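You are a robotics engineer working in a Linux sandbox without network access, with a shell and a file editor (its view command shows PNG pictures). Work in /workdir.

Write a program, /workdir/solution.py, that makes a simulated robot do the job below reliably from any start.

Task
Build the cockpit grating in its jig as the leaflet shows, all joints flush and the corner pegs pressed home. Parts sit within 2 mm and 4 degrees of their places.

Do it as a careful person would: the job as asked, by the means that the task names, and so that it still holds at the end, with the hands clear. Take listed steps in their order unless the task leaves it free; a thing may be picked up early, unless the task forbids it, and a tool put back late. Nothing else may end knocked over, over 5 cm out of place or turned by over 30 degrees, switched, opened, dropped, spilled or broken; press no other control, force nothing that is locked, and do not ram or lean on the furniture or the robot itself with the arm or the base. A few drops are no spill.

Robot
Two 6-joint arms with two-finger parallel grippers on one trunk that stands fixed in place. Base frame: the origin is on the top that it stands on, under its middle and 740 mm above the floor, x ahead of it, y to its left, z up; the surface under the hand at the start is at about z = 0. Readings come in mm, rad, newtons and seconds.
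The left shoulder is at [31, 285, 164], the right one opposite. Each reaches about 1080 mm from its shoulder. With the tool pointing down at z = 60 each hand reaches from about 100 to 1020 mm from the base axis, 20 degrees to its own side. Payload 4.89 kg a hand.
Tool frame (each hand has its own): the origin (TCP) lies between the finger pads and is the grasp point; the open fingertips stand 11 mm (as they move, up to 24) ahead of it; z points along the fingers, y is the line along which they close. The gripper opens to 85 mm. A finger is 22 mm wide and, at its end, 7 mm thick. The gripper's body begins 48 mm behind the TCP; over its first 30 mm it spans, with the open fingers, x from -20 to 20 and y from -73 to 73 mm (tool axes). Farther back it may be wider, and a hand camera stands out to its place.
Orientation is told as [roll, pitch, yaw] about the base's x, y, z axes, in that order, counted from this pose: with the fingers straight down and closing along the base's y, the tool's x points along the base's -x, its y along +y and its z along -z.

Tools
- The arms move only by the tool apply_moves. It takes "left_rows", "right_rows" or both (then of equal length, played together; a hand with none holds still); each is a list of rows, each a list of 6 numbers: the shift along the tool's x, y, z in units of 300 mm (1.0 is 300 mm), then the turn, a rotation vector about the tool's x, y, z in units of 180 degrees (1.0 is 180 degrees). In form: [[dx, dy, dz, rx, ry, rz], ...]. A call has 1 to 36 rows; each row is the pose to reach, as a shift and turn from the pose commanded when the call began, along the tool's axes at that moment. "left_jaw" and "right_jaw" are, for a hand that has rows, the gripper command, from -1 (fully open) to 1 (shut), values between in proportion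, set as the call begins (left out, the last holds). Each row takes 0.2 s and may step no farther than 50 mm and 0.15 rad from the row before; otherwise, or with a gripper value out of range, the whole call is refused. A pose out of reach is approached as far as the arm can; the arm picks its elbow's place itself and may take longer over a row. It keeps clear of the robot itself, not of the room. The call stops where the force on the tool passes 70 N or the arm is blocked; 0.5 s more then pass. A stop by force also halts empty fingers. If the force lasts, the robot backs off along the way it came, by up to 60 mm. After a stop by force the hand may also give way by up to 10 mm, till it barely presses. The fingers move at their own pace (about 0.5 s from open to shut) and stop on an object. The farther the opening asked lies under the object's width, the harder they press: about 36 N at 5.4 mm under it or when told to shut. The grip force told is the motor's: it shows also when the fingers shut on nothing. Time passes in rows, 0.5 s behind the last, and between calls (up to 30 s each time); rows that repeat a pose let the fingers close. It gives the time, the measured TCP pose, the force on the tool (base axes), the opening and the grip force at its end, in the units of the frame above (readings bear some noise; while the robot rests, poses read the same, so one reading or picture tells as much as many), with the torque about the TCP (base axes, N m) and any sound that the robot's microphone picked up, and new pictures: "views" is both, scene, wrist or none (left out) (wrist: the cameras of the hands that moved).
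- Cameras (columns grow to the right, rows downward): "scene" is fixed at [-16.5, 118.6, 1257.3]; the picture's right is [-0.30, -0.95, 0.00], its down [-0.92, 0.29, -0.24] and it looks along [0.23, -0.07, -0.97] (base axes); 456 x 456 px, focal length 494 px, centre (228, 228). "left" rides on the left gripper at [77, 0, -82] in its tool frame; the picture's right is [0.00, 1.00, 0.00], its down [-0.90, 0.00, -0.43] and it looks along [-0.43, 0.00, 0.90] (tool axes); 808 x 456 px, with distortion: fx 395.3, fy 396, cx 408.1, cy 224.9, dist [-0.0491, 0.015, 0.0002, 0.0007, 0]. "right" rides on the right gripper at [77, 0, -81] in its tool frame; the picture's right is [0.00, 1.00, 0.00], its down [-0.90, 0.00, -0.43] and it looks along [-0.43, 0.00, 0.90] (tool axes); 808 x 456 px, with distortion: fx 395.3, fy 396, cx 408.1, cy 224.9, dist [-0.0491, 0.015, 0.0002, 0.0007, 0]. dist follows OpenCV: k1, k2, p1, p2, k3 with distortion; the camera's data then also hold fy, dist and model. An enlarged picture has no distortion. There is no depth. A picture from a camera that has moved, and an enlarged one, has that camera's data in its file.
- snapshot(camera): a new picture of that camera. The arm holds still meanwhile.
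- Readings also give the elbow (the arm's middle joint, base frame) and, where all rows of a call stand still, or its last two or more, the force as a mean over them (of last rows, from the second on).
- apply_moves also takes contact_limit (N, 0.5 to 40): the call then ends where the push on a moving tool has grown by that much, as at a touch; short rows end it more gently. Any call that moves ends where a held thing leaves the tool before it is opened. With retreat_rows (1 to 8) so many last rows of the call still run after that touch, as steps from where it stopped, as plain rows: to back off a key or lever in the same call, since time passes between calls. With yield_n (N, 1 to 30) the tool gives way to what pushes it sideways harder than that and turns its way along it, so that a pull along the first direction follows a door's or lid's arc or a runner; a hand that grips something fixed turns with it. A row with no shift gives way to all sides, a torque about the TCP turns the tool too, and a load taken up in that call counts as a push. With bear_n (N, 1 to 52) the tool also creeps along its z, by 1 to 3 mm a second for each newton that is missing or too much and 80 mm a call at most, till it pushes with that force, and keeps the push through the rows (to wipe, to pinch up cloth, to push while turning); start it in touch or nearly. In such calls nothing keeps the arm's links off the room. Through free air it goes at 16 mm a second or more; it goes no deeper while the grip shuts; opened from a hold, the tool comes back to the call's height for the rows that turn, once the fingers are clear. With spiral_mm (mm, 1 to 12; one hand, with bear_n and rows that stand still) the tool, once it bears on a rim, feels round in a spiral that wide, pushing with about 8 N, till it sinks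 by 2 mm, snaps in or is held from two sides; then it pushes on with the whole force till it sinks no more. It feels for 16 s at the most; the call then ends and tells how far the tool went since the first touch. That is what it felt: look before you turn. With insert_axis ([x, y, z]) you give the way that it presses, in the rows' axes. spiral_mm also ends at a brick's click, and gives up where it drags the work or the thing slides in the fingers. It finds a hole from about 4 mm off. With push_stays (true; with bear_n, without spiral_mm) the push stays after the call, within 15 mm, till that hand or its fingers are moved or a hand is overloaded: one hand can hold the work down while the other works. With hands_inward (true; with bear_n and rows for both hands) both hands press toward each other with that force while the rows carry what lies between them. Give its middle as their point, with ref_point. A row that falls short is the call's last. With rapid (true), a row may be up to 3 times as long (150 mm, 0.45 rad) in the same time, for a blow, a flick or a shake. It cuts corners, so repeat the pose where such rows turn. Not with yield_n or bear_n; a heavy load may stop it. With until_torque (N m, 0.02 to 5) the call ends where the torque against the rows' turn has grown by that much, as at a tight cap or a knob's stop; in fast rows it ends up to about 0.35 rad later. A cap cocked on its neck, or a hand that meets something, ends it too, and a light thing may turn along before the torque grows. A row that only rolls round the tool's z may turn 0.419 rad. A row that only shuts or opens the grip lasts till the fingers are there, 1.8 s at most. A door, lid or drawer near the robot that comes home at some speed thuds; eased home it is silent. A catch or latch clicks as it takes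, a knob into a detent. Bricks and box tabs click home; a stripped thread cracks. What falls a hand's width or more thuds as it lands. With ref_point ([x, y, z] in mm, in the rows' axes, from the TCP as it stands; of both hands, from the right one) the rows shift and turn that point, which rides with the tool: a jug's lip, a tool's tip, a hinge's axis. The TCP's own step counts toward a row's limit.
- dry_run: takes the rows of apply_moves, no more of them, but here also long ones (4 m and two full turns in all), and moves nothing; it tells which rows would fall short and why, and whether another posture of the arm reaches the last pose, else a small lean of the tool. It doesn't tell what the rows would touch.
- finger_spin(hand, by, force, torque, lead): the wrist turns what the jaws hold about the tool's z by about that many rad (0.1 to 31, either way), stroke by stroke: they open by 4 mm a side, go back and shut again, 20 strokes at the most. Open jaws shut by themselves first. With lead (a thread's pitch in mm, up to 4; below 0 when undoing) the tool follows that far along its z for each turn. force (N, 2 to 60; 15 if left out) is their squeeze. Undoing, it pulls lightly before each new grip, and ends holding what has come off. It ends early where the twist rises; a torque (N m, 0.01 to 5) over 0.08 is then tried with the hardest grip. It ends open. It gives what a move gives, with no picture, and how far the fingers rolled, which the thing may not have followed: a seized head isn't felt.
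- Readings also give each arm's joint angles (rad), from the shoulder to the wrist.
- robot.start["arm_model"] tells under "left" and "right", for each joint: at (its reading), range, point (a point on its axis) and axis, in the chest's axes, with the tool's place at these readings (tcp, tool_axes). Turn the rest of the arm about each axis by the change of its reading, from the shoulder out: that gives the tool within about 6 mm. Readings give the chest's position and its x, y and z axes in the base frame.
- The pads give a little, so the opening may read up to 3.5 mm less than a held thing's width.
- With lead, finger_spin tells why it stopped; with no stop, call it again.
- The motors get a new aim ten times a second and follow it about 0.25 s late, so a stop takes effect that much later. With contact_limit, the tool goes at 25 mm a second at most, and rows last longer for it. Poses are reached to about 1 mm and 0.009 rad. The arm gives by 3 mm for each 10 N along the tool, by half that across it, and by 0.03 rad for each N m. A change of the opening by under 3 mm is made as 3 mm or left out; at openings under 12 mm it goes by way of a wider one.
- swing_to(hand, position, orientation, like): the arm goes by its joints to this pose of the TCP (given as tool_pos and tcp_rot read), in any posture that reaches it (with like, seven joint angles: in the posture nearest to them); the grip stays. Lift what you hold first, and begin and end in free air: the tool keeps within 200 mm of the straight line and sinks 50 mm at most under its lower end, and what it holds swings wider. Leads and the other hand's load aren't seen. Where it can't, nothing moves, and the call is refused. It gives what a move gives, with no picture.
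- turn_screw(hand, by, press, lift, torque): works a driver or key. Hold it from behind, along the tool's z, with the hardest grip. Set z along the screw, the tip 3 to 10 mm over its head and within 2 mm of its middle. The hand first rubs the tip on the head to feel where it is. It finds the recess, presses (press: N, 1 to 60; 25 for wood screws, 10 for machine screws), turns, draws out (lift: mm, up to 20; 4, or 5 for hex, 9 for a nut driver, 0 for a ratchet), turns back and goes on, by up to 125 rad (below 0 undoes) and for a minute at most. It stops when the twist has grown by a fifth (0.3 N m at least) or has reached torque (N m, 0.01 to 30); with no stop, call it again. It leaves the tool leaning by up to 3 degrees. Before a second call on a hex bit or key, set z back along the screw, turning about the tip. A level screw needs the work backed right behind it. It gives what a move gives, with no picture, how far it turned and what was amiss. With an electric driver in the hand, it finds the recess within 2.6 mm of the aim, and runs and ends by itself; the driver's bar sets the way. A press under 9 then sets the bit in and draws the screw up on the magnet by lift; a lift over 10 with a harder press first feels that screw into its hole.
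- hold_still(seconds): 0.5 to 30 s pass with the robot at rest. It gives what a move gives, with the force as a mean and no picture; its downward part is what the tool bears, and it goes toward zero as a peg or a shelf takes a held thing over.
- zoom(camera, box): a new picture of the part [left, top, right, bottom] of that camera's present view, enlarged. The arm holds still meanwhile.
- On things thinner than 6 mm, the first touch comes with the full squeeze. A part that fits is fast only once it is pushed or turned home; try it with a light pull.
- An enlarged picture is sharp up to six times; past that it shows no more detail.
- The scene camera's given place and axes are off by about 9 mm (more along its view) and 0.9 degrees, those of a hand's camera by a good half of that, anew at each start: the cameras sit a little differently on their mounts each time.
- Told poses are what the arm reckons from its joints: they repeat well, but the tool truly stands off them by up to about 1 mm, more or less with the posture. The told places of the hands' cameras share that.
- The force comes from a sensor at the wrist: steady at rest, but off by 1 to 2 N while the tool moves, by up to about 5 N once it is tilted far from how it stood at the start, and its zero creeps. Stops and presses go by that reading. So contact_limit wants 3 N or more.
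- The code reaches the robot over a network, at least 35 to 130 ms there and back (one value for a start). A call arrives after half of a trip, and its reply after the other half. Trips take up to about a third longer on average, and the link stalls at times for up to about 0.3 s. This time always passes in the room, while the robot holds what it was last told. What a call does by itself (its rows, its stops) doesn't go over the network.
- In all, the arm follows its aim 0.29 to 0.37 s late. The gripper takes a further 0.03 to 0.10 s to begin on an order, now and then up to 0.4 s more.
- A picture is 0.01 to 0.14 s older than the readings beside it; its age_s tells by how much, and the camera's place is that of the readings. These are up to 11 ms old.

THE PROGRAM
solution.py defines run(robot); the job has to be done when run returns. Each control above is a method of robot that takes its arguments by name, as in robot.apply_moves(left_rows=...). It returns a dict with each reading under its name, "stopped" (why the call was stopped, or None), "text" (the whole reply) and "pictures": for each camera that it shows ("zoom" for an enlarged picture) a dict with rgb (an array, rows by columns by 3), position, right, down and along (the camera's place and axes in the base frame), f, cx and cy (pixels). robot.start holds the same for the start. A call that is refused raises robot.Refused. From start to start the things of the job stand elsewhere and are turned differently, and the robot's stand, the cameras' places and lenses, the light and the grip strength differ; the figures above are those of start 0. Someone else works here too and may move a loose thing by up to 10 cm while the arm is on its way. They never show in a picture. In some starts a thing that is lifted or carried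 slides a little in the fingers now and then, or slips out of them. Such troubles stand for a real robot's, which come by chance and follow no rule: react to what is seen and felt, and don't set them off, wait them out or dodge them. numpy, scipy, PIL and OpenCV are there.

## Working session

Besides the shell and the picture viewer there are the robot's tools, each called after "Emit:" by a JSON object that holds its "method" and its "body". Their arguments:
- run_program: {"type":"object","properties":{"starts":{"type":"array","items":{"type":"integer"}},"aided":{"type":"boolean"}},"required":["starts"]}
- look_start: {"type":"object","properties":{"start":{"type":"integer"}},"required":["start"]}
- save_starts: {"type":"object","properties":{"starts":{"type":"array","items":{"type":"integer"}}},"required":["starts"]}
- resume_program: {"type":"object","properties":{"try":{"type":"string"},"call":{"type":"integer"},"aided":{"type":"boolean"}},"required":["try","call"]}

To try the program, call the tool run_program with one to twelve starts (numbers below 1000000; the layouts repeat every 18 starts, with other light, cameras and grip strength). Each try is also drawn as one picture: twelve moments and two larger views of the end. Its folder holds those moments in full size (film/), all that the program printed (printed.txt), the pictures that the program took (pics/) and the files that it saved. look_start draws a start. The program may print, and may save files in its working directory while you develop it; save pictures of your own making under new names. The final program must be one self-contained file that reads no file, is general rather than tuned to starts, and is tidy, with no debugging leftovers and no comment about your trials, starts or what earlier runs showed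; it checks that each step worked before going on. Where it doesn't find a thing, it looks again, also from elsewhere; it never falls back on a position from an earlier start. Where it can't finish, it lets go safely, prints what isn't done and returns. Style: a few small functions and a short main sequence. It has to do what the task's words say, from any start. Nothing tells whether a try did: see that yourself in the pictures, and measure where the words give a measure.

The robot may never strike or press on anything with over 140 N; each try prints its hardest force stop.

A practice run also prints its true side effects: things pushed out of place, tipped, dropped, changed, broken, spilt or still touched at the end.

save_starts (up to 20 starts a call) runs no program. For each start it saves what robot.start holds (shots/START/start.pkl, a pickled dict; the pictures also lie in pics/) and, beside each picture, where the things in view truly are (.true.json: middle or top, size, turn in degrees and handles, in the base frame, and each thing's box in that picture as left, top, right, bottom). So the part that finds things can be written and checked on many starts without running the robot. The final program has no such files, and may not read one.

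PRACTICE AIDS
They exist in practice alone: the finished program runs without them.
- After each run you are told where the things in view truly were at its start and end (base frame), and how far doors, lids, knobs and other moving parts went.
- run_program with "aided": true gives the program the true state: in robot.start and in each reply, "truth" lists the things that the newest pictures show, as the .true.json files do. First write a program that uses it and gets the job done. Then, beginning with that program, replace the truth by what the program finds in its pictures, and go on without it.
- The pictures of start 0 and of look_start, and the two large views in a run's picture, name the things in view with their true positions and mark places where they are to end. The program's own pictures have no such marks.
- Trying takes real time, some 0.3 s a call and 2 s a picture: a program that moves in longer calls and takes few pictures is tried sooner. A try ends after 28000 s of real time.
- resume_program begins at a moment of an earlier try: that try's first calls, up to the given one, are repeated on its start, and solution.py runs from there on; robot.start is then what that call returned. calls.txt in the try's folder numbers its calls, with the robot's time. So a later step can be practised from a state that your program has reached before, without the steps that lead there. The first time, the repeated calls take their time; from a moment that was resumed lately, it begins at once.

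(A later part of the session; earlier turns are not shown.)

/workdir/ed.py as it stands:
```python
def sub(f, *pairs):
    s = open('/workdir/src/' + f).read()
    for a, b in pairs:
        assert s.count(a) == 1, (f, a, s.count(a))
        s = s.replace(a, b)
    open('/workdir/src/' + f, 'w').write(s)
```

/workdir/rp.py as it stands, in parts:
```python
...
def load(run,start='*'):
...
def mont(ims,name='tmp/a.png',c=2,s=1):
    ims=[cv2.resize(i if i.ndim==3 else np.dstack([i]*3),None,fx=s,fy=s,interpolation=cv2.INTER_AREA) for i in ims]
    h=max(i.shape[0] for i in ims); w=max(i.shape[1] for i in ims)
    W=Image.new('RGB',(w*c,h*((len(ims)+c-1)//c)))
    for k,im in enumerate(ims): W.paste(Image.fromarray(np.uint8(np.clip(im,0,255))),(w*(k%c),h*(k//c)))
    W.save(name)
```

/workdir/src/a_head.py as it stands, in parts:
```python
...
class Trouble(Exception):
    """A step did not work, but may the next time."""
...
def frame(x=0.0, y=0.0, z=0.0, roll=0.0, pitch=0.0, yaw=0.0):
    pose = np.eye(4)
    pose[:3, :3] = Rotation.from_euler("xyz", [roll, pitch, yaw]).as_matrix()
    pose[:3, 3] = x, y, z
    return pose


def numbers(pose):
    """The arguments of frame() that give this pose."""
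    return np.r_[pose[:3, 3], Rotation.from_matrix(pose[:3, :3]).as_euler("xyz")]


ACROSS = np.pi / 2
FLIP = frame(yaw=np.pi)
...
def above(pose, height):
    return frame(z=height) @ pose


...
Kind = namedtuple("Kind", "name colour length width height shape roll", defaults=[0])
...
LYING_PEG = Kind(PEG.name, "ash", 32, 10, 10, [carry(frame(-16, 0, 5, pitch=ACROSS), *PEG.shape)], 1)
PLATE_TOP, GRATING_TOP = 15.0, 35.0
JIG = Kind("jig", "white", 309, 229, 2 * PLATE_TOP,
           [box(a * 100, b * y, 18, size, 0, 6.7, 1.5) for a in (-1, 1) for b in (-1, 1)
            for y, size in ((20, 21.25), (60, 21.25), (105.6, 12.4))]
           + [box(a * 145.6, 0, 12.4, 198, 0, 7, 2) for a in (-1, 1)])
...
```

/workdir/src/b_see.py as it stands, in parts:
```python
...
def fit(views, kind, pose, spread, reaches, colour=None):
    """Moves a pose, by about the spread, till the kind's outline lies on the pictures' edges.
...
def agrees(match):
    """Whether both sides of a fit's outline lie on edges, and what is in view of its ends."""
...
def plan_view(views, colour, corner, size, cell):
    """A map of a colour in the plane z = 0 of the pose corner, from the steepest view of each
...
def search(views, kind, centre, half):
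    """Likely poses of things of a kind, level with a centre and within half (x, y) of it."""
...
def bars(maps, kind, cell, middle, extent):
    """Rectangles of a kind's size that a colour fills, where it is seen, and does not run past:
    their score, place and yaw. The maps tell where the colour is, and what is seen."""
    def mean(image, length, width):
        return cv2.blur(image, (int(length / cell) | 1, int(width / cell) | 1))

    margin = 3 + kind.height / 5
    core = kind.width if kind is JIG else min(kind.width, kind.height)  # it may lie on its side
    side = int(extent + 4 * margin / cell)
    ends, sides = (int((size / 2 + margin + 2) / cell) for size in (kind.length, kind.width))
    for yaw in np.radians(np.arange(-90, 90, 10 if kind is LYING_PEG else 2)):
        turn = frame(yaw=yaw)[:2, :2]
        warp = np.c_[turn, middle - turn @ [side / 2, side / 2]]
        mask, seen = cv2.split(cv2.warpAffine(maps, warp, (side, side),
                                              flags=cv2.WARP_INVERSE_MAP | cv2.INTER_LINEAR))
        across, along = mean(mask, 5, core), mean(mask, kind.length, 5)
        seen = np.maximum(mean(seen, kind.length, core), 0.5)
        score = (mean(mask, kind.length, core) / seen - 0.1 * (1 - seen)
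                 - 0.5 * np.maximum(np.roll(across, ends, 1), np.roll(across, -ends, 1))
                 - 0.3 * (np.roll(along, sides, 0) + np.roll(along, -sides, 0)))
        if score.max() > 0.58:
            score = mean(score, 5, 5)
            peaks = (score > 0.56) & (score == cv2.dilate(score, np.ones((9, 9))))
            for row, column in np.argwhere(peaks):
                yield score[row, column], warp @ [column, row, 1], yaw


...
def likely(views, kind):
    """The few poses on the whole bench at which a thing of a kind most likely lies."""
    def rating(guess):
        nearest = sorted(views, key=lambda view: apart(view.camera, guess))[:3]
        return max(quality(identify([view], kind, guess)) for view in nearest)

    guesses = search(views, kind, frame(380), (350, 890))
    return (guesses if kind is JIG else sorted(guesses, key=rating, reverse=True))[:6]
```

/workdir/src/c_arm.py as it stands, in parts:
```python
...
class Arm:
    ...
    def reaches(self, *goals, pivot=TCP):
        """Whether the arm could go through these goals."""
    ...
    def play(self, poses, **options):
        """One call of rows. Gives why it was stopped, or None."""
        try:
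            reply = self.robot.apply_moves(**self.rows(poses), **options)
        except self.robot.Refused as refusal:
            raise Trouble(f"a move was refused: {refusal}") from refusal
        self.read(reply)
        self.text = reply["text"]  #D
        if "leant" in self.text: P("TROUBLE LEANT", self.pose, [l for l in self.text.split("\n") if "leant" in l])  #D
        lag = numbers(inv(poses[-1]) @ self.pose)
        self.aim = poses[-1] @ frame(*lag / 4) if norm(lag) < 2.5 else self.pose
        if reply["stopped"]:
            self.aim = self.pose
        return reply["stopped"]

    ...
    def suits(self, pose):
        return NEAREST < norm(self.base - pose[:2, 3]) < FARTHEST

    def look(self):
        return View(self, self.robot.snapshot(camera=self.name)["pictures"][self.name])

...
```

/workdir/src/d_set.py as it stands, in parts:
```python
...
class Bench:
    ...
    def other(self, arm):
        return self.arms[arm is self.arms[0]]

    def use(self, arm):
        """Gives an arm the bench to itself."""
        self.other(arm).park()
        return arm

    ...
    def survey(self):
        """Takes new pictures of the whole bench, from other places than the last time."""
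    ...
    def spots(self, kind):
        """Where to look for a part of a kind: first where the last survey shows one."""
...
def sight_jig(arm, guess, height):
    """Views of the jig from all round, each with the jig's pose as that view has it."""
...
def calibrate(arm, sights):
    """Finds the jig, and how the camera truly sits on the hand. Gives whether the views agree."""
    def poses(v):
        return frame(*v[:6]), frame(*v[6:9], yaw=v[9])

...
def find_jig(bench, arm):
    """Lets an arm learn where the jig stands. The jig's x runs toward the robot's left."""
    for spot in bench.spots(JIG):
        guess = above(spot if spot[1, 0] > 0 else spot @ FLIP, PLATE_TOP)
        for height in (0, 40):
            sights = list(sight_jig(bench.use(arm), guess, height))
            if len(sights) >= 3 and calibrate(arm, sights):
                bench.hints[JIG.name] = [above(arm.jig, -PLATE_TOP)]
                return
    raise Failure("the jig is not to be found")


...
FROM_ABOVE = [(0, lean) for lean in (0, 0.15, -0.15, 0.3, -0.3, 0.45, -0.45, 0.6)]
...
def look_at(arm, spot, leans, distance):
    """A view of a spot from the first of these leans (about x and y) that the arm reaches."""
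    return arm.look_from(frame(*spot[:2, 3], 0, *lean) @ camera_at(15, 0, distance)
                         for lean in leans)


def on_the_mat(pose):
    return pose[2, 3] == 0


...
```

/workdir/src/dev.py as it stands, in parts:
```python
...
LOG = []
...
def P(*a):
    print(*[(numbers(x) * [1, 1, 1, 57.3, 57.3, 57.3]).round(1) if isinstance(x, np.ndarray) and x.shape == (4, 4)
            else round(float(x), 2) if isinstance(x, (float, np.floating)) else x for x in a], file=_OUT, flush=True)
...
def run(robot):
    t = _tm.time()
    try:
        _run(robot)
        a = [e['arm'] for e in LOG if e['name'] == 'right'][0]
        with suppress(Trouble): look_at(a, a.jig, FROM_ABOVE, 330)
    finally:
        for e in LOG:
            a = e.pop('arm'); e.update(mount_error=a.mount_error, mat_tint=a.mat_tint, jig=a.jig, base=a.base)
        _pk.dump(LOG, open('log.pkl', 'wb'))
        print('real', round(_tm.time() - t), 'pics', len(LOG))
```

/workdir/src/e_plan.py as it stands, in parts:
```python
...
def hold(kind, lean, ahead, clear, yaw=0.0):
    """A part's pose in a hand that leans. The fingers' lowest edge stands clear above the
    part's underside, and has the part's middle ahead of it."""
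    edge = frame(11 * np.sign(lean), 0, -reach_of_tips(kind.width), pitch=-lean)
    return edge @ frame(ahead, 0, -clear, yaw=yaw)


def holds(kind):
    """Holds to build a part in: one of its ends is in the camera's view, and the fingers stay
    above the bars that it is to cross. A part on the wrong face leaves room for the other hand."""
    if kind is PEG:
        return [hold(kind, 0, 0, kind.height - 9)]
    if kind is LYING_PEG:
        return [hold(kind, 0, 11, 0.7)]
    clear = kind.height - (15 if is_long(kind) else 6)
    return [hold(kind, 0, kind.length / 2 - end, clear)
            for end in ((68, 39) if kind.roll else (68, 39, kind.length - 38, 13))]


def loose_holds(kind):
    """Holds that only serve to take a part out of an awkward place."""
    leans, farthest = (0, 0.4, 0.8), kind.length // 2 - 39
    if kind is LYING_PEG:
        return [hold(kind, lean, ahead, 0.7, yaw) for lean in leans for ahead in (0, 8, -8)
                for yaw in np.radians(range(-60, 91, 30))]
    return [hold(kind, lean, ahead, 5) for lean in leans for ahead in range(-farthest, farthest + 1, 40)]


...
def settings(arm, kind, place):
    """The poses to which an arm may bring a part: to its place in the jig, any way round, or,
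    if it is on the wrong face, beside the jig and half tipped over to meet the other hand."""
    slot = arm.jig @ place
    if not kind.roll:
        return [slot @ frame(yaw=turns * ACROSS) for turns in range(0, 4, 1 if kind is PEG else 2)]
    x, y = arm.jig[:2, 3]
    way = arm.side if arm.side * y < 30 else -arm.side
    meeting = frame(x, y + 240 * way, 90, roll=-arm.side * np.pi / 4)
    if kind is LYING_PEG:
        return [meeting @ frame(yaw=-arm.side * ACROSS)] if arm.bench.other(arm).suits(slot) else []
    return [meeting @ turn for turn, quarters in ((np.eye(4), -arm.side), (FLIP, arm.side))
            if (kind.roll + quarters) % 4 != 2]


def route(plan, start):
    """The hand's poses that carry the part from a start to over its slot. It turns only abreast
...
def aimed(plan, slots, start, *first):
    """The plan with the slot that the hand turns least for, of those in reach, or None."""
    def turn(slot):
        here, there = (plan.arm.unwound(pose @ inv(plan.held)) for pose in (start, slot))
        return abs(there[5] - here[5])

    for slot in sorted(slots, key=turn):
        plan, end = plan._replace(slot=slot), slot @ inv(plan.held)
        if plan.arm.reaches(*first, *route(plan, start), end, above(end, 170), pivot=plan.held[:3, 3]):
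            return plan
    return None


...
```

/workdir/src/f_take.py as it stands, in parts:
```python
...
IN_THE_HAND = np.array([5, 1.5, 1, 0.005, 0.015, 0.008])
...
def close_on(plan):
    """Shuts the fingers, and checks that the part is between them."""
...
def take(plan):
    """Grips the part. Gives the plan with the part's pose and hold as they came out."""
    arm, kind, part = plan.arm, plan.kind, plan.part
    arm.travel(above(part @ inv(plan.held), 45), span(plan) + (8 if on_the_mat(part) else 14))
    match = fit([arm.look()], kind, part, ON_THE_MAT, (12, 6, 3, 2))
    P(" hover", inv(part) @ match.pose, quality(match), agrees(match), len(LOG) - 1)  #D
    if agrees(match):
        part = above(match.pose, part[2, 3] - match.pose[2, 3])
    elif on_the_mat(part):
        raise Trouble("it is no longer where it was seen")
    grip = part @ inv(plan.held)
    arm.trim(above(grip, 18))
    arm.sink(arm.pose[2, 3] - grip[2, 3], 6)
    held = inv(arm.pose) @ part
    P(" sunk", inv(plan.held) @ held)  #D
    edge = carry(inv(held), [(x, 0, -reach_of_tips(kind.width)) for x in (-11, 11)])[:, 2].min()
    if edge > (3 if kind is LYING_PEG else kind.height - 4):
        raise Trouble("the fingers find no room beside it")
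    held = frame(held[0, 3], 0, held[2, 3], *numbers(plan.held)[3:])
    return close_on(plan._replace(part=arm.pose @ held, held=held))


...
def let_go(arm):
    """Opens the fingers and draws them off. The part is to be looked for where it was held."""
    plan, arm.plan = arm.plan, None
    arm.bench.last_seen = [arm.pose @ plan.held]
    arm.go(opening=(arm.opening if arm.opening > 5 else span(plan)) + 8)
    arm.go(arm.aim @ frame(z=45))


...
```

View /workdir/tmp/a.png

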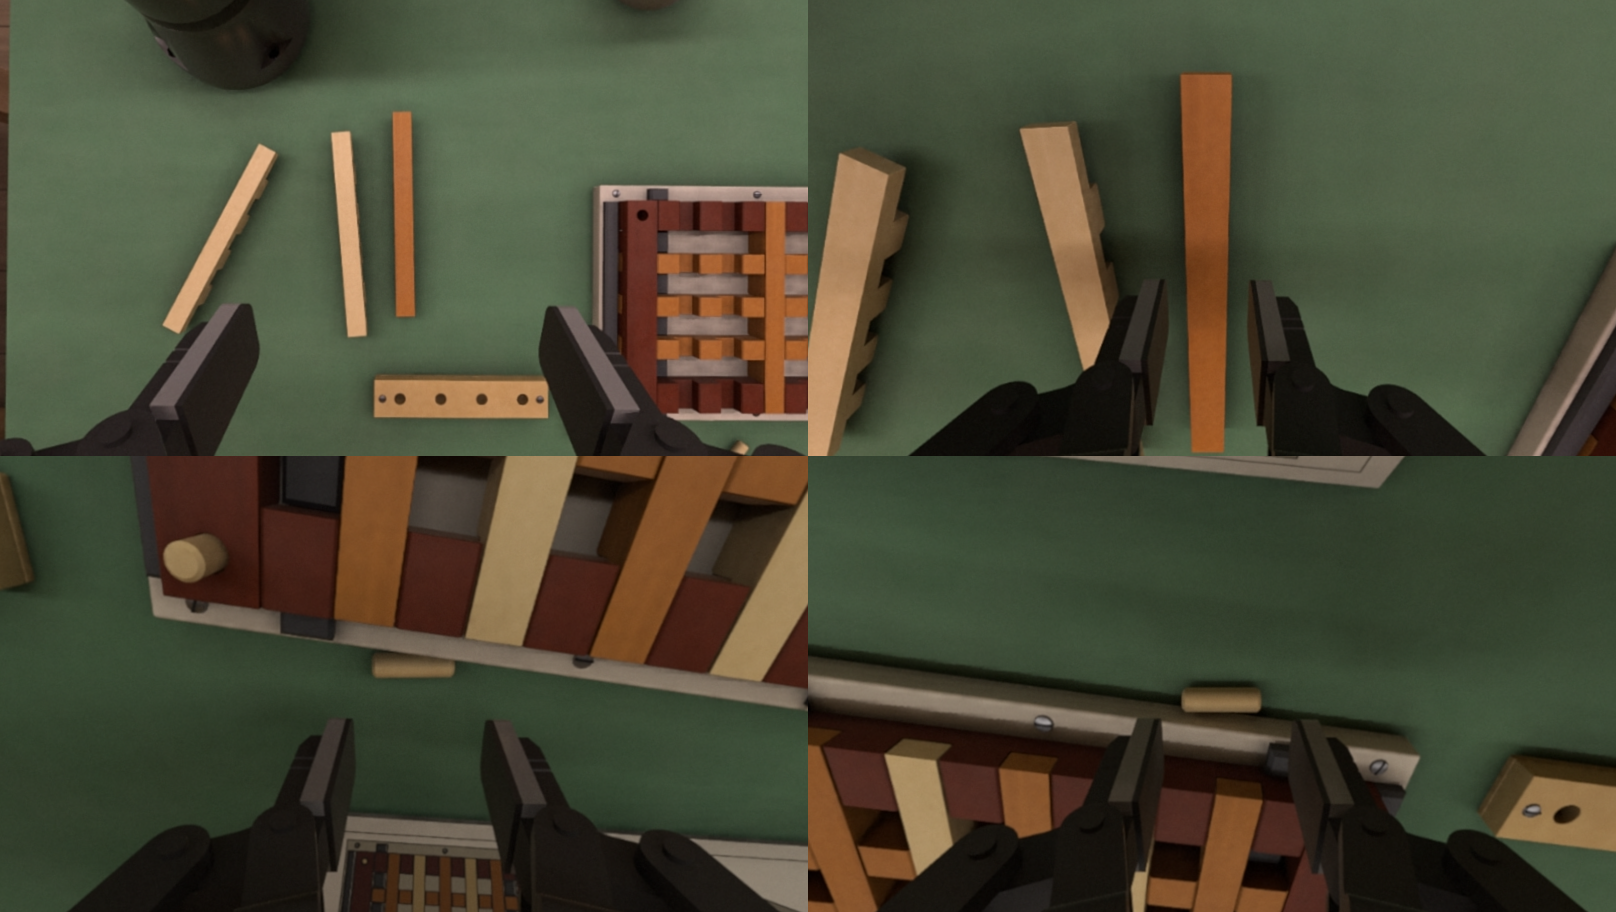

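```bash
cd /workdir && python3 - <<'E'
from ed import sub
sub('a_head.py',
 ('JIG = Kind("jig", "white", 309, 229, 2 * PLATE_TOP,', 'JIG = Kind("jig", "white", 309, 229, 7,'))
sub('b_see.py',
 ("    core = kind.width if kind is JIG else min(kind.width, kind.height)  # it may lie on its side\n",
  "    core = min(kind.width, kind.height)  # it may lie on its side\n"),
 ('''    guesses = search(views, kind, frame(380), (350, 890))
    return (guesses if kind is JIG else sorted(guesses, key=rating, reverse=True))[:6]
''','''    return sorted(search(views, kind, frame(380), (350, 890)), key=rating, reverse=True)[:6]


def plates(views):
    """The poses of white patches of the jig's size, with x toward the robot's left."""
    corner = frame(100, -800, PLATE_TOP)
    white = np.uint8(plan_view(views, JIG.colour, corner, (260, 800), 2) > 0.5)
    for step, size in ((cv2.MORPH_CLOSE, 5), (cv2.MORPH_OPEN, 21)):
        white = cv2.morphologyEx(white, step, np.ones((size, size)))
    for patch in cv2.findContours(white, cv2.RETR_EXTERNAL, cv2.CHAIN_APPROX_SIMPLE)[0]:
        (x, y), (one, other), angle = cv2.minAreaRect(2 * patch)
        if np.abs(np.sort([one, other]) - [JIG.width, JIG.length]).max() < 40:
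            yield corner @ frame(x, y, yaw=np.radians((angle + 90 * (one < other)) % 180))
'''))
sub('d_set.py',
 ('''    """Lets an arm learn where the jig stands. The jig's x runs toward the robot's left."""
    for spot in bench.spots(JIG):
        guess = above(spot if spot[1, 0] > 0 else spot @ FLIP, PLATE_TOP)
        for height in (0, 40):
            sights = list(sight_jig(bench.use(arm), guess, height))
            if len(sights) >= 3 and calibrate(arm, sights):
                bench.hints[JIG.name] = [above(arm.jig, -PLATE_TOP)]
                return
''','''    """Lets an arm learn where the jig stands."""
    for height in (0, 40, 20):
        for guess in plates(bench.views):
            P(" plate", guess)  #D
            sights = list(sight_jig(bench.use(arm), guess, height))
            if len(sights) >= 3 and calibrate(arm, sights):
                return
        bench.survey()
'''))
sub('e_plan.py',
 ('''    leans, farthest = (0, 0.4, 0.8), kind.length // 2 - 39
    if kind is LYING_PEG:
        return [hold(kind, lean, ahead, 0.7, yaw) for lean in leans for ahead in (0, 8, -8)
                for yaw in np.radians(range(-60, 91, 30))]
    return [hold(kind, lean, ahead, 5) for lean in leans for ahead in range(-farthest, farthest + 1, 40)]
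''','''    if kind is LYING_PEG:
        return [hold(kind, lean, ahead, 0.7, yaw) for yaw in np.radians(range(-60, 91, 30))
                for lean, ahead in ((0, 0), (0, 8), (0, -8), (0.4, -2), (0.8, 0))]
    farthest = kind.length // 2 - 39
    return [hold(kind, lean, ahead, 5) for lean in (0, 0.4, 0.8)
            for ahead in range(-farthest, farthest + 1, 40)]
'''),
 ('''    way = arm.side if arm.side * y < 30 else -arm.side
    meeting = frame(x, y + 240 * way, 90, roll=-arm.side * np.pi / 4)
    if kind is LYING_PEG:
        return [meeting @ frame(yaw=-arm.side * ACROSS)] if arm.bench.other(arm).suits(slot) else []
    return [meeting @ turn for turn, quarters in ((np.eye(4), -arm.side), (FLIP, arm.side))
            if (kind.roll + quarters) % 4 != 2]
''','''    near, far = (frame(x, y + way * arm.side, 90, roll=-arm.side * np.pi / 4) for way in (240, -240))
    if kind is LYING_PEG:
        meeting = (near if arm.side * y < 30 else far) @ frame(yaw=-arm.side * ACROSS)
        return [meeting] if arm.bench.other(arm).suits(slot) else []
    return [meeting for meeting, quarters in ((near, -arm.side), (far @ FLIP, arm.side))
            if (kind.roll + quarters) % 4 != 2]
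'''),
 ("        if plan.arm.reaches(*first, *route(plan, start), end, above(end, 170), pivot=plan.held[:3, 3]):\n",
  "        away = above(end @ frame(z=45), 150)\n        if plan.arm.reaches(*first, *route(plan, start), end, away, pivot=plan.held[:3, 3]):\n"))
sub('f_take.py',
 ('''    return close_on(plan._replace(part=arm.pose @ held, held=held))
''','''    plan = close_on(plan._replace(part=arm.pose @ held, held=held))
    if kind is not LYING_PEG and on_the_mat(part):
        if not agrees(fit([arm.look()], kind, plan.part, IN_THE_HAND, (12, 5, 3, 2))):
            let_go(arm)
            raise Trouble("it lies otherwise between the fingers than it should")
    return plan
'''))
sub('c_arm.py',
 ('''        lag = numbers(inv(poses[-1]) @ self.pose)
''','''        if reply["stopped"] and "limit" not in str(options): P("TROUBLE STOP", self.pose, list(options), reply["stopped"][:80])  #D
        elif "stops so far" in self.text and not hasattr(self.bench, "st"): self.bench.st = P("TROUBLE FORCE", self.pose, list(options), reply["stopped"])  #D
        lag = numbers(inv(poses[-1]) @ self.pose)
'''))
sub('dev.py', ('''        a = [e['arm'] for e in LOG if e['name'] == 'right'][0]
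        with suppress(Trouble): look_at(a, a.jig, FROM_ABOVE, 330)
''','''        with suppress(Exception):
            a = [e['arm'] for e in LOG if e['name'] == 'right'][0]
            look_at(a, a.jig, [(0, 0.5), (0, 0.3), (0, 0)], 300)
'''))
E
./mk.sh src/dev.py; python3 - <<'E'
from rp import *
for r,ss in ((45,(13,14,15,16)),(46,(0,1,2,3,8,17)),(47,(4,5,6,7,9,10,11,12))):
  for s in ss:
    V=load(r,s)[:8]; J=V[0].arm.jig
    for v in V: v.arm.mount_error=np.eye(4)
    g=list(plates(V))
    print(s,[(numbers(inv(J if J is not None else np.eye(4))@p)[[0,1,5]]*[1,1,57]).round(1).tolist() for p in g],end='; ')
E
```

```text
13 [[0.2, 1.9, -0.0]]; 14 [[-3.8, 0.9, 0.1]]; 15 [[-0.2, -1.4, -0.1]]; 16 [[-2.8, 2.7, 0.1]]; 0 [[-3.7, 3.0, -0.0]]; 1 [[-3.5, -4.8, 0.1]]; 2 [[-2.2, 3.3, 0.1]]; 3 [[6.0, -0.4, 0.1]]; 8 [[0.8, -5.0, -0.0]]; 17 [[10.4, 0.6, 0.1]]; 4 [[393.0, -144.0, 89.5]]; 5 [[-0.4, -8.5, 0.1]]; 6 [[-1.4, 0.6, 0.1]]; 7 [[-2.4, -3.0, -0.1]]; 9 [[2.3, 1.4, -0.0]]; 10 [[-0.2, 3.5, 0.1]]; 11 [[3.1, 3.4, 0.0]]; 12 [[1.8, 5.7, 0.1]]; 
```

Emit:
{"method": "run_program", "body": {"starts": [4,7,12,300,301,302]}}

```text
start 4: the program ran to its end; ended at 2133 s after 1171 calls; force stops 0; side effects: none; picture: runs/048_start4/film.png
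truly, at the start (base frame, mm): long frame rail middle [381.0, 59.0, 10.0], turned 9.0 degrees; long frame rail middle [427.0, 222.0, 10.0], turned 4.0 degrees; long batten middle [332.0, 143.0, 10.0], turned -5.0 degrees; long batten middle [374.0, 347.0, 10.0], turned 6.0 degrees; long batten middle [400.0, 279.0, 10.0], turned 3.0 degrees; short frame rail middle [190.0, -69.0, 10.0], turned -142.0 degrees; short frame rail middle [130.0, -258.0, 10.0], turned -170.0 degrees; short batten middle [287.0, -352.0, 10.0], turned -22.0 degrees; ash batten middle [317.0, -465.0, 10.0], turned 12.0 degrees; short batten middle [561.0, -327.0, 10.0], turned 95.0 degrees; ash batten middle [253.0, -549.0, 10.0], turned -4.0 degrees; short batten middle [207.0, -671.0, 10.0], turned 11.0 degrees; corner peg middle [455.0, -328.0, 5.0], turned 135.0 degrees; corner peg middle [454.0, -440.0, 5.0], turned 12.0 degrees; corner peg middle [437.0, -372.0, 5.0], turned -93.0 degrees; corner peg middle [330.0, -610.0, 5.0], turned 67.0 degrees
truly, at the end (base frame, mm): long frame rail middle [310.0, -149.0, 25.0], turned 90.0 degrees; long frame rail middle [480.0, -150.0, 25.0], turned 90.0 degrees; long batten middle [435.0, -150.0, 25.0], turned -90.0 degrees; long batten middle [395.0, -150.0, 25.0], turned 90.0 degrees; long batten middle [355.0, -150.0, 25.0], turned 90.0 degrees; short frame rail middle [395.0, -25.0, 25.0], turned 180.0 degrees; short frame rail middle [396.0, -275.0, 25.0], turned 180.0 degrees; short batten middle [395.0, -70.0, 25.0], turned 0.0 degrees; ash batten middle [395.0, -190.0, 25.0], turned 180.0 degrees; short batten middle [395.0, -230.0, 25.0], turned 180.0 degrees; ash batten middle [395.0, -110.0, 25.0], turned 180.0 degrees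; short batten middle [395.0, -150.0, 25.0], turned 0.0 degrees; corner peg middle [310.0, -24.0, 33.0], turned 169.0 degrees; corner peg middle [310.0, -274.0, 33.0], turned 100.0 degrees; corner peg middle [480.0, -25.0, 33.0], turned -12.0 degrees; corner peg middle [481.0, -275.0, 33.0], turned -81.0 degrees
long batten: the left arm was held up: stopped in row 5 (left hand): the held thing left the tool; the commanded pose is now the measured one
ash batten: the right arm was held up: stopped in row 5 (right hand): the held thing left the tool; the commanded pose is now the measured one
ash batten: the other arm does not reach its place
corner peg: the fingers find no room beside it
corner peg: the left arm was held up: stopped in row 10 (left hand): the held thing left the tool; the commanded pose is now the measured one
corner peg: the fingers find no room beside it
corner peg: the fingers find no room beside it
corner peg: the fingers find no room beside it
The grating is built.
real 906 pics 193

start 7: the program ran to its end; ended at 1273 s after 723 calls; force stops 0; side effects: none; picture: runs/048_start7/film.png
truly, at the start (base frame, mm): long frame rail middle [383.0, 607.0, 10.0], turned -6.0 degrees; long batten middle [429.0, 407.0, 10.0], turned 173.0 degrees; corner peg middle [500.0, 87.0, 5.0], turned -127.0 degrees; corner peg middle [465.0, -74.0, 5.0], turned -96.0 degrees; corner peg middle [540.0, -238.0, 5.0], turned 17.0 degrees; corner peg middle [510.0, 19.0, 5.0], turned 30.0 degrees; leaflet middle [647.0, 63.0, 133.0], turned -91.0 degrees; bar clamp middle [670.0, 630.0, 15.0], turned 86.0 degrees
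truly, at the end (base frame, mm): long frame rail middle [260.0, 100.0, 25.0], turned -90.0 degrees; long frame rail middle [430.0, 100.0, 25.0], turned -90.0 degrees; long batten middle [385.0, 100.0, 25.0], turned 90.0 degrees; long batten middle [345.0, 100.0, 25.0], turned -90.0 degrees; long batten middle [305.0, 100.0, 25.0], turned 90.0 degrees; short frame rail middle [345.0, 225.0, 25.0], turned -180.0 degrees; short frame rail middle [346.0, -25.0, 25.0], turned 0.0 degrees; short batten middle [345.0, 180.0, 25.0], turned 0.0 degrees; ash batten middle [345.0, 140.0, 25.0], turned 0.0 degrees; short batten middle [345.0, 20.0, 25.0], turned 0.0 degrees; ash batten middle [345.0, 60.0, 25.0], turned 0.0 degrees; short batten middle [345.0, 100.0, 25.0], turned 0.0 degrees; corner peg middle [430.0, 225.0, 33.0], turned 101.0 degrees; corner peg middle [261.0, -25.0, 33.0], turned -99.0 degrees; corner peg middle [261.0, 225.0, 33.0], turned -101.0 degrees; corner peg middle [430.0, -25.0, 33.0], turned 98.0 degrees
short frame rail: it does not go into its place
The grating is built.
real 596 pics 112

start 12: the program ran to its end; ended at 2001 s after 1216 calls; force stops 0; side effects: none; picture: runs/048_start12/film.png
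truly, at the start (base frame, mm): long frame rail middle [336.0, 233.0, 10.0], turned -3.0 degrees; long frame rail middle [337.0, 296.0, 10.0], turned 0.0 degrees; long batten middle [360.0, 353.0, 10.0], turned 0.0 degrees; long batten middle [423.0, 415.0, 10.0], turned -180.0 degrees; long batten middle [398.0, 574.0, 10.0], turned 53.0 degrees; short frame rail middle [181.0, 42.0, 10.0], turned 102.0 degrees; short frame rail middle [288.0, -124.0, 10.0], turned -2.0 degrees; short batten middle [254.0, -183.0, 10.0], turned -6.0 degrees; ash batten middle [228.0, -269.0, 10.0], turned 26.0 degrees; short batten middle [502.0, -299.0, 10.0], turned 83.0 degrees; ash batten middle [291.0, -388.0, 10.0], turned -3.0 degrees; short batten middle [367.0, -516.0, 10.0], turned 172.0 degrees; corner peg middle [485.0, -66.0, 5.0], turned -50.0 degrees; corner peg middle [480.0, 112.0, 5.0], turned 138.0 degrees; corner peg middle [468.0, -11.0, 5.0], turned -169.0 degrees; leaflet middle [636.0, 158.0, 133.0], turned -86.0 degrees
truly, at the end (base frame, mm): long frame rail middle [260.0, 50.0, 25.0], turned -90.0 degrees; long frame rail middle [430.0, 50.0, 25.0], turned 90.0 degrees; long batten middle [305.0, 50.0, 25.0], turned -90.0 degrees; long batten middle [345.0, 50.0, 25.0], turned 90.0 degrees; long batten middle [385.0, 50.0, 25.0], turned 90.0 degrees; short frame rail middle [345.0, 175.0, 25.0], turned 180.0 degrees; short frame rail middle [345.0, -75.0, 25.0], turned 0.0 degrees; short batten middle [345.0, 130.0, 25.0], turned 0.0 degrees; ash batten middle [345.0, 90.0, 25.0], turned 0.0 degrees; short batten middle [345.0, 50.0, 25.0], turned 0.0 degrees; ash batten middle [345.0, 10.0, 25.0], turned 0.0 degrees; short batten middle [345.0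, -30.0, 25.0], turned 180.0 degrees; corner peg middle [261.0, 175.0, 33.0], turned -81.0 degrees; corner peg middle [430.0, 175.0, 33.0], turned 81.0 degrees; corner peg middle [260.0, -75.0, 33.0], turned 110.0 degrees; corner peg middle [431.0, -75.0, 33.0], turned 123.0 degrees
long batten: the left arm was held up: out of reach
corner peg: neither arm reaches it
corner peg: neither arm reaches it
corner peg: neither arm reaches it
corner peg: neither arm reaches it
corner peg: it is no longer where it was seen
corner peg: neither arm reaches it
corner peg: the fingers find no room beside it
corner peg: it is no longer where it was seen
The grating is built.
real 878 pics 217

start 300: the program ran to its end; ended at 678 s after 353 calls; force stops 1, the hardest at 76 N; side effects: none; picture: runs/048_start300/film.png
truly, at the start (base frame, mm): long frame rail middle [336.0, 233.0, 10.0], turned -3.0 degrees; long frame rail middle [337.0, 296.0, 10.0], turned 0.0 degrees; long batten middle [360.0, 353.0, 10.0], turned 0.0 degrees; long batten middle [423.0, 416.0, 10.0], turned -180.0 degrees; long batten middle [398.0, 574.0, 10.0], turned 53.0 degrees; short frame rail middle [181.0, 42.0, 10.0], turned 102.0 degrees; short frame rail middle [288.0, -123.0, 10.0], turned -2.0 degrees; short batten middle [254.0, -183.0, 10.0], turned -6.0 degrees; ash batten middle [228.0, -269.0, 10.0], turned 26.0 degrees; short batten middle [502.0, -299.0, 10.0], turned 83.0 degrees; ash batten middle [291.0, -388.0, 10.0], turned -3.0 degrees; short batten middle [367.0, -516.0, 10.0], turned 172.0 degrees; corner peg middle [485.0, -66.0, 5.0], turned -50.0 degrees; corner peg middle [480.0, 112.0, 5.0], turned 138.0 degrees; corner peg middle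 [468.0, -11.0, 5.0], turned -169.0 degrees; leaflet middle [636.0, 158.0, 133.0], turned -86.0 degrees
truly, at the end (base frame, mm): long frame rail middle [510.0, 164.0, 56.0], turned 1.0 degrees; long frame rail middle [444.0, 25.0, 25.0], turned 77.0 degrees; long batten middle [360.0, 353.0, 10.0], turned 0.0 degrees; long batten middle [423.0, 416.0, 10.0], turned -180.0 degrees; long batten middle [398.0, 574.0, 10.0], turned 53.0 degrees; short frame rail middle [181.0, 42.0, 10.0], turned 102.0 degrees; short frame rail middle [288.0, -123.0, 10.0], turned -2.0 degrees; short batten middle [254.0, -183.0, 10.0], turned -6.0 degrees; ash batten middle [228.0, -269.0, 10.0], turned 26.0 degrees; short batten middle [502.0, -299.0, 10.0], turned 83.0 degrees; ash batten middle [291.0, -388.0, 10.0], turned -3.0 degrees; short batten middle [367.0, -516.0, 10.0], turned 172.0 degrees; corner peg middle [485.0, -66.0, 5.0], turned -50.0 degrees; corner peg middle [480.0, 112.0, 5.0], turned 138.0 degrees; corner peg middle [468.0, -11.0, 5.0], turned -169.0 degrees; corner peg middle [209.0, -444.0, 5.0], turned -29.0 degrees
long frame rail: the right arm was held up: stopped in row 23 (right hand): the held thing left the tool; the commanded pose is now the measured one
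long frame rail: the fingers did not close on it
long frame rail: the right arm was held up: stopped in row 3 (right hand): the force on the tool passed its limit at 76 N (the readings are from after the stop); the commanded pose is now the measured one
Stopped, as no further long frame rail is to be seen. Not built in: long frame rail, long frame rail, long batten, long batten, long batten, short frame rail, short frame rail, short batten, short batten, short batten, ash batten, ash batten, corner peg, corner peg, corner peg, corner peg.
real 304 pics 85

start 301: the program ran to its end; ended at 1875 s after 1200 calls; force stops 0; side effects: none; picture: runs/048_start301/film.png
truly, at the start (base frame, mm): long frame rail middle [381.0, 257.0, 10.0], turned 6.0 degrees; long frame rail middle [370.0, 318.0, 10.0], turned 0.0 degrees; long batten middle [384.0, 376.0, 10.0], turned 0.0 degrees; long batten middle [394.0, 419.0, 10.0], turned 2.0 degrees; long batten middle [260.0, 486.0, 10.0], turned 178.0 degrees; short frame rail middle [227.0, 10.0, 10.0], turned -80.0 degrees; short frame rail middle [212.0, -130.0, 10.0], turned -178.0 degrees; short batten middle [587.0, -78.0, 10.0], turned -88.0 degrees; ash batten middle [330.0, -253.0, 10.0], turned 0.0 degrees; short batten middle [348.0, -299.0, 10.0], turned 4.0 degrees; ash batten middle [330.0, -347.0, 10.0], turned 0.0 degrees; short batten middle [266.0, -517.0, 10.0], turned -85.0 degrees; corner peg middle [241.0, -179.0, 5.0], turned -79.0 degrees; corner peg middle [411.0, -170.0, 5.0], turned -99.0 degrees; corner peg middle [544.0, -244.0, 5.0], turned 168.0 degrees; corner peg middle [546.0, -405.0, 5.0], turned -82.0 degrees
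truly, at the end (base frame, mm): long frame rail middle [310.0, 50.0, 25.0], turned 90.0 degrees; long frame rail middle [480.0, 50.0, 25.0], turned 90.0 degrees; long batten middle [355.0, 50.0, 25.0], turned -90.0 degrees; long batten middle [395.0, 50.0, 25.0], turned 90.0 degrees; long batten middle [435.0, 50.0, 25.0], turned 90.0 degrees; short frame rail middle [395.0, 175.0, 25.0], turned 0.0 degrees; short frame rail middle [395.0, -75.0, 25.0], turned -180.0 degrees; short batten middle [396.0, 268.0, 10.0], turned 0.0 degrees; ash batten middle [330.0, -253.0, 10.0], turned 0.0 degrees; short batten middle [346.0, -295.0, 10.0], turned 4.0 degrees; ash batten middle [330.0, -347.0, 10.0], turned 0.0 degrees; short batten middle [396.0, 130.0, 25.0], turned 0.0 degrees; corner peg middle [241.0, -179.0, 5.0], turned -79.0 degrees; corner peg middle [411.0, -170.0, 5.0], turned -99.0 degrees; corner peg middle [544.0, -244.0, 5.0], turned 168.0 degrees; corner peg middle [546.0, -405.0, 5.0], turned -82.0 degrees
short batten: the fingers did not close on it
short batten: the fingers find no room beside it
short batten: the fingers did not close on it
short batten: it does not go into its place
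short batten: it does not go into its place
short batten: it does not go into its place
short batten: it does not go into its place
short batten: it does not go into its place
short batten: it does not go into its place
short batten: it does not go into its place
short batten: it does not go into its place
short batten: it does not go into its place
short batten: it does not go into its place
Stopped, as the short batten can't be set in its place. Not built in: short batten, short batten, short batten, ash batten, ash batten, corner peg, corner peg, corner peg, corner peg.
real 866 pics 208

start 302: the program ran to its end; ended at 1263 s after 733 calls; force stops 0; side effects: none; picture: runs/048_start302/film.png
truly, at the start (base frame, mm): long frame rail middle [319.0, 267.0, 10.0], turned -3.0 degrees; long frame rail middle [343.0, 330.0, 10.0], turned 0.0 degrees; long batten middle [412.0, 370.0, 10.0], turned 0.0 degrees; long batten middle [480.0, 409.0, 10.0], turned 179.0 degrees; long batten middle [419.0, 562.0, 10.0], turned 0.0 degrees; short frame rail middle [530.0, 186.0, 10.0], turned 95.0 degrees; short frame rail middle [177.0, 50.0, 10.0], turned -160.0 degrees; short batten middle [331.0, -129.0, 10.0], turned 9.0 degrees; ash batten middle [271.0, -265.0, 10.0], turned 28.0 degrees; short batten middle [459.0, -234.0, 10.0], turned -89.0 degrees; ash batten middle [309.0, -356.0, 10.0], turned 1.0 degrees; short batten middle [366.0, -409.0, 10.0], turned 1.0 degrees; corner peg middle [404.0, -236.0, 5.0], turned 67.0 degrees; corner peg middle [537.0, -7.0, 5.0], turned 111.0 degrees; corner peg middle [467.0, -474.0, 5.0], turned -159.0 degrees; corner peg middle [312.0, -459.0, 5.0], turned 33.0 degrees
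truly, at the end (base frame, mm): long frame rail middle [310.0, 50.0, 25.0], turned -90.0 degrees; long frame rail middle [480.0, 50.0, 25.0], turned 90.0 degrees; long batten middle [355.0, 50.0, 25.0], turned 90.0 degrees; long batten middle [435.0, 50.0, 25.0], turned 90.0 degrees; long batten middle [395.0, 50.0, 25.0], turned 90.0 degrees; short frame rail middle [395.0, 175.0, 25.0], turned 0.0 degrees; short frame rail middle [396.0, -75.0, 25.0], turned 180.0 degrees; short batten middle [395.0, -30.0, 25.0], turned 0.0 degrees; ash batten middle [395.0, 10.0, 25.0], turned 180.0 degrees; short batten middle [395.0, 130.0, 25.0], turned 0.0 degrees; ash batten middle [395.0, 90.0, 25.0], turned 0.0 degrees; short batten middle [395.0, 50.0, 25.0], turned 0.0 degrees; corner peg middle [480.0, 175.0, 33.0], turned -81.0 degrees; corner peg middle [311.0, -75.0, 33.0], turned 99.0 degrees; corner peg middle [480.0, -75.0, 33.0], turned -82.0 degrees; corner peg middle [311.0, 175.0, 33.0], turned -97.0 degrees
The grating is built.
real 573 pics 112
```

```bash
cd /workdir && grep -v "  jig" runs/048_start300/dbg.txt | sed -n '6,200p' | grep -v " dry" | cut -c1-190 | head -60
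```

```text
long frame rail [  0. -85.]
 hints long frame rail [337. 295.] [337. 233.]
 examine 16 0 [337.1 295.9  -0.1   1.   -0.1   0.2] 0.9 True
 plan right [337.1 295.7   0.    0.    0.    0.2] [-71.   0.   0.] doubt 0.0 slot [430.1 -21.9  43.6   0.    0.   90. ]
 hover [ 0.3 -0.8  1.   0.   0.  -0.1] 0.87 True 18
 sunk [-0.7 -0.2 -0.2 -0.1  0.   0.2]
 grip 28.1 [-0.1  0.5  0. ]
TROUBLE STOP [430.8 -20.3  84.4   0.1   0.1  90.1] [] stopped in row 23 (right hand): the held thing left the tool; the commanded pose
 held [430.8 -20.3  84.4   0.1   0.1  90.1] [430.1 -21.2  83.9   0.    0.   90. ] ["right joints allow a turn about the tool's z of: [4.014, -1.92]", 'stopped in row 23 (right hand): the hel
TROUBLE the right arm was held up: stopped in row 23 (right hand): the held thing left the tool; the commanded pose is now the measured one 20 ['time: 116.8\n', 'time: 143.1\n']
 examine 20 2 [437.6  48.3  21.1 -26.8  -0.   89.1] 0.85 True
 spare (array([], dtype=int64), array([295]))
 plan right [433.1  48.4  20.    0.   -0.   89.1] [20.  0.  0.] doubt 0.0 slot [364.7 295.   28.7   0.    0.    0. ]
 hover [-1.5  2.2 -3.5  0.   0.   0. ] 0.68 False 30
 sunk [ 0.1 -0.3  0.5  0.   0.1  0.2]
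 grip 30.4 [-1.5  0.2  3.8]
TROUBLE the fingers did not close on it 31 ['time: 186.2\n', 'time: 221.2\n']
 examine 31 0 [430.8  93.5  30.4   5.5   0.   89.1] 0.54 False
 examine 33 2 [430.6 109.2  18.2   7.3   0.2  89. ] 0.5 False
 hints long frame rail [337. 232.] [430. 101.] [420. -91.]
 examine 35 1 [423.8 103.   22.1  52.1  -0.   89. ] 0.64 False
 examine 37 0 [336.  231.8  -0.7  -1.   -0.   -3. ] 0.84 True
 plan right [336. 232.   0.   0.   0.  -3.] [-100.    0.    0.] doubt 0.0 slot [430.  149.1  43.6   0.    0.  -90. ]
 hover [ 1.4 -0.1  0.7  0.   0.  -0.1] 0.84 True 39
 sunk [-0.2 -0.2 -0.1  0.   0.   0.2]
 grip 28.1 [-0.2  0.2  0. ]
TROUBLE STOP [430.6 161.1  75.2   0.1  -0.3 -90. ] [] stopped in row 3 (right hand): the force on the tool passed its limit at 76 N (t
 held [430.6 161.1  75.2   0.1  -0.3 -90. ] [430.  160.9  67.7   0.    0.  -90. ] ["right joints allow a turn about the tool's z of: [0.524, -5.411]", 'stops so far: 1, the hardest at 76 N',
TROUBLE the right arm was held up: stopped in row 3 (right hand): the force on the tool passed its limit at 76 N (the readings are from after the stop); the commanded pose is now the measure
TROUBLE FORCE [430.5 161.1  75.    0.2  -0.3 -90.1] ['right_jaw'] None
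 examine 41 0 [450.9  45.8  14.4  -5.1   0.4  76.9] 0.6 False
 examine 43 0 [450.2  43.6  14.5  -3.6   0.6  77. ] 0.57 False
 hints long frame rail [430. 101.] [420. -91.]
 examine 45 2 [449.1  39.7  13.2  -2.8   0.2  76.9] 0.63 False
 examine 47 0 [447.5  31.7  19.2  -1.1   1.9  76.9] 0.53 False
 examine 49 2 [445.1  24.   14.3  -1.1  -0.   77. ] 0.81 False
 examine 51 2 [444.3  24.7  14.1   0.8  -0.1  77. ] 0.82 False
 hints long frame rail [448.  48.] [ 278. -119.]
 examine 61 0 [449.7  47.1  17.7  -0.1   2.4  77.1] 0.53 False
 examine 63 0 [448.   39.7  18.5   2.3   2.4  77.1] 0.53 False
 nothing at [ 278.  -118.8    0.     0.     0.    -8. ] 65
 examine 66 2 [453.8  63.5  15.   -1.7   1.2  76.3] 0.64 False
 hints long frame rail [447.  33.] [ 277. -117.]
 examine 76 2 [449.   46.   13.7   2.1   0.1  77. ] 0.59 False
 examine 78 0 [449.7  45.9  20.1   2.6   1.9  77.1] 0.5 False
 examine 80 3 [423.  -16.7  19.3  39.8   0.4  76.7] 0.53 False
 examine 82 0 [454.5  46.4  19.5 -26.6   2.4  75.6] 0.57 False
```

View /workdir/runs/048_start300/film.png

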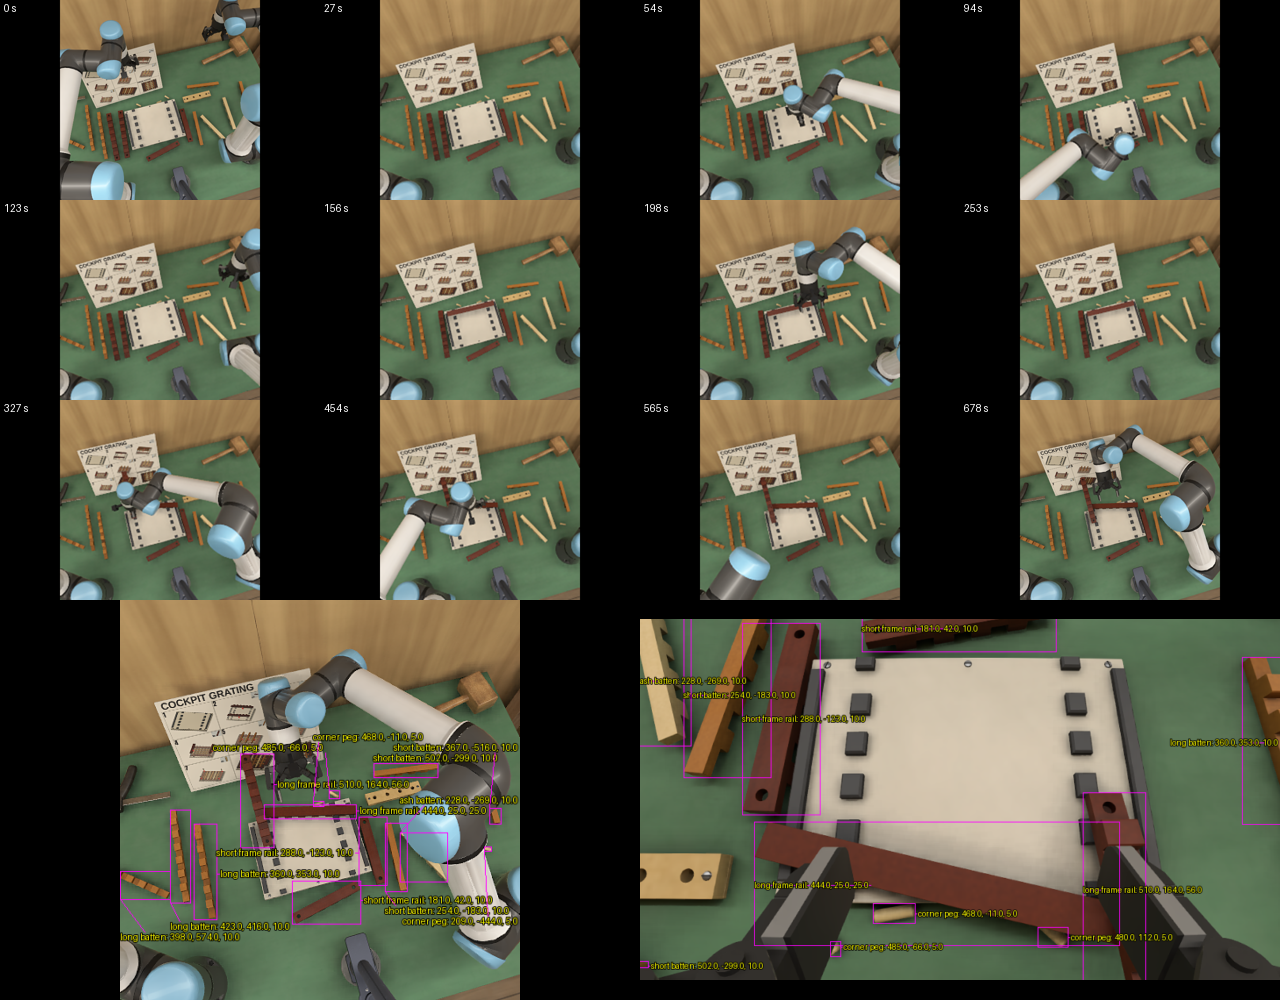

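```bash
cd /workdir; python3 - <<'E'
from rp import *
V=load(48,300)
mont([V[i].rgb for i in (20,21,31,32)],s=0.8)
E
```

```text
(no output)
```

View /workdir/tmp/a.png

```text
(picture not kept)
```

```bash
cd /workdir && awk '/^short batten/{n++} n>=2' runs/048_start301/dbg.txt | grep -v " dry" | cut -c1-130 | head -50
```

```text
(no output)
```

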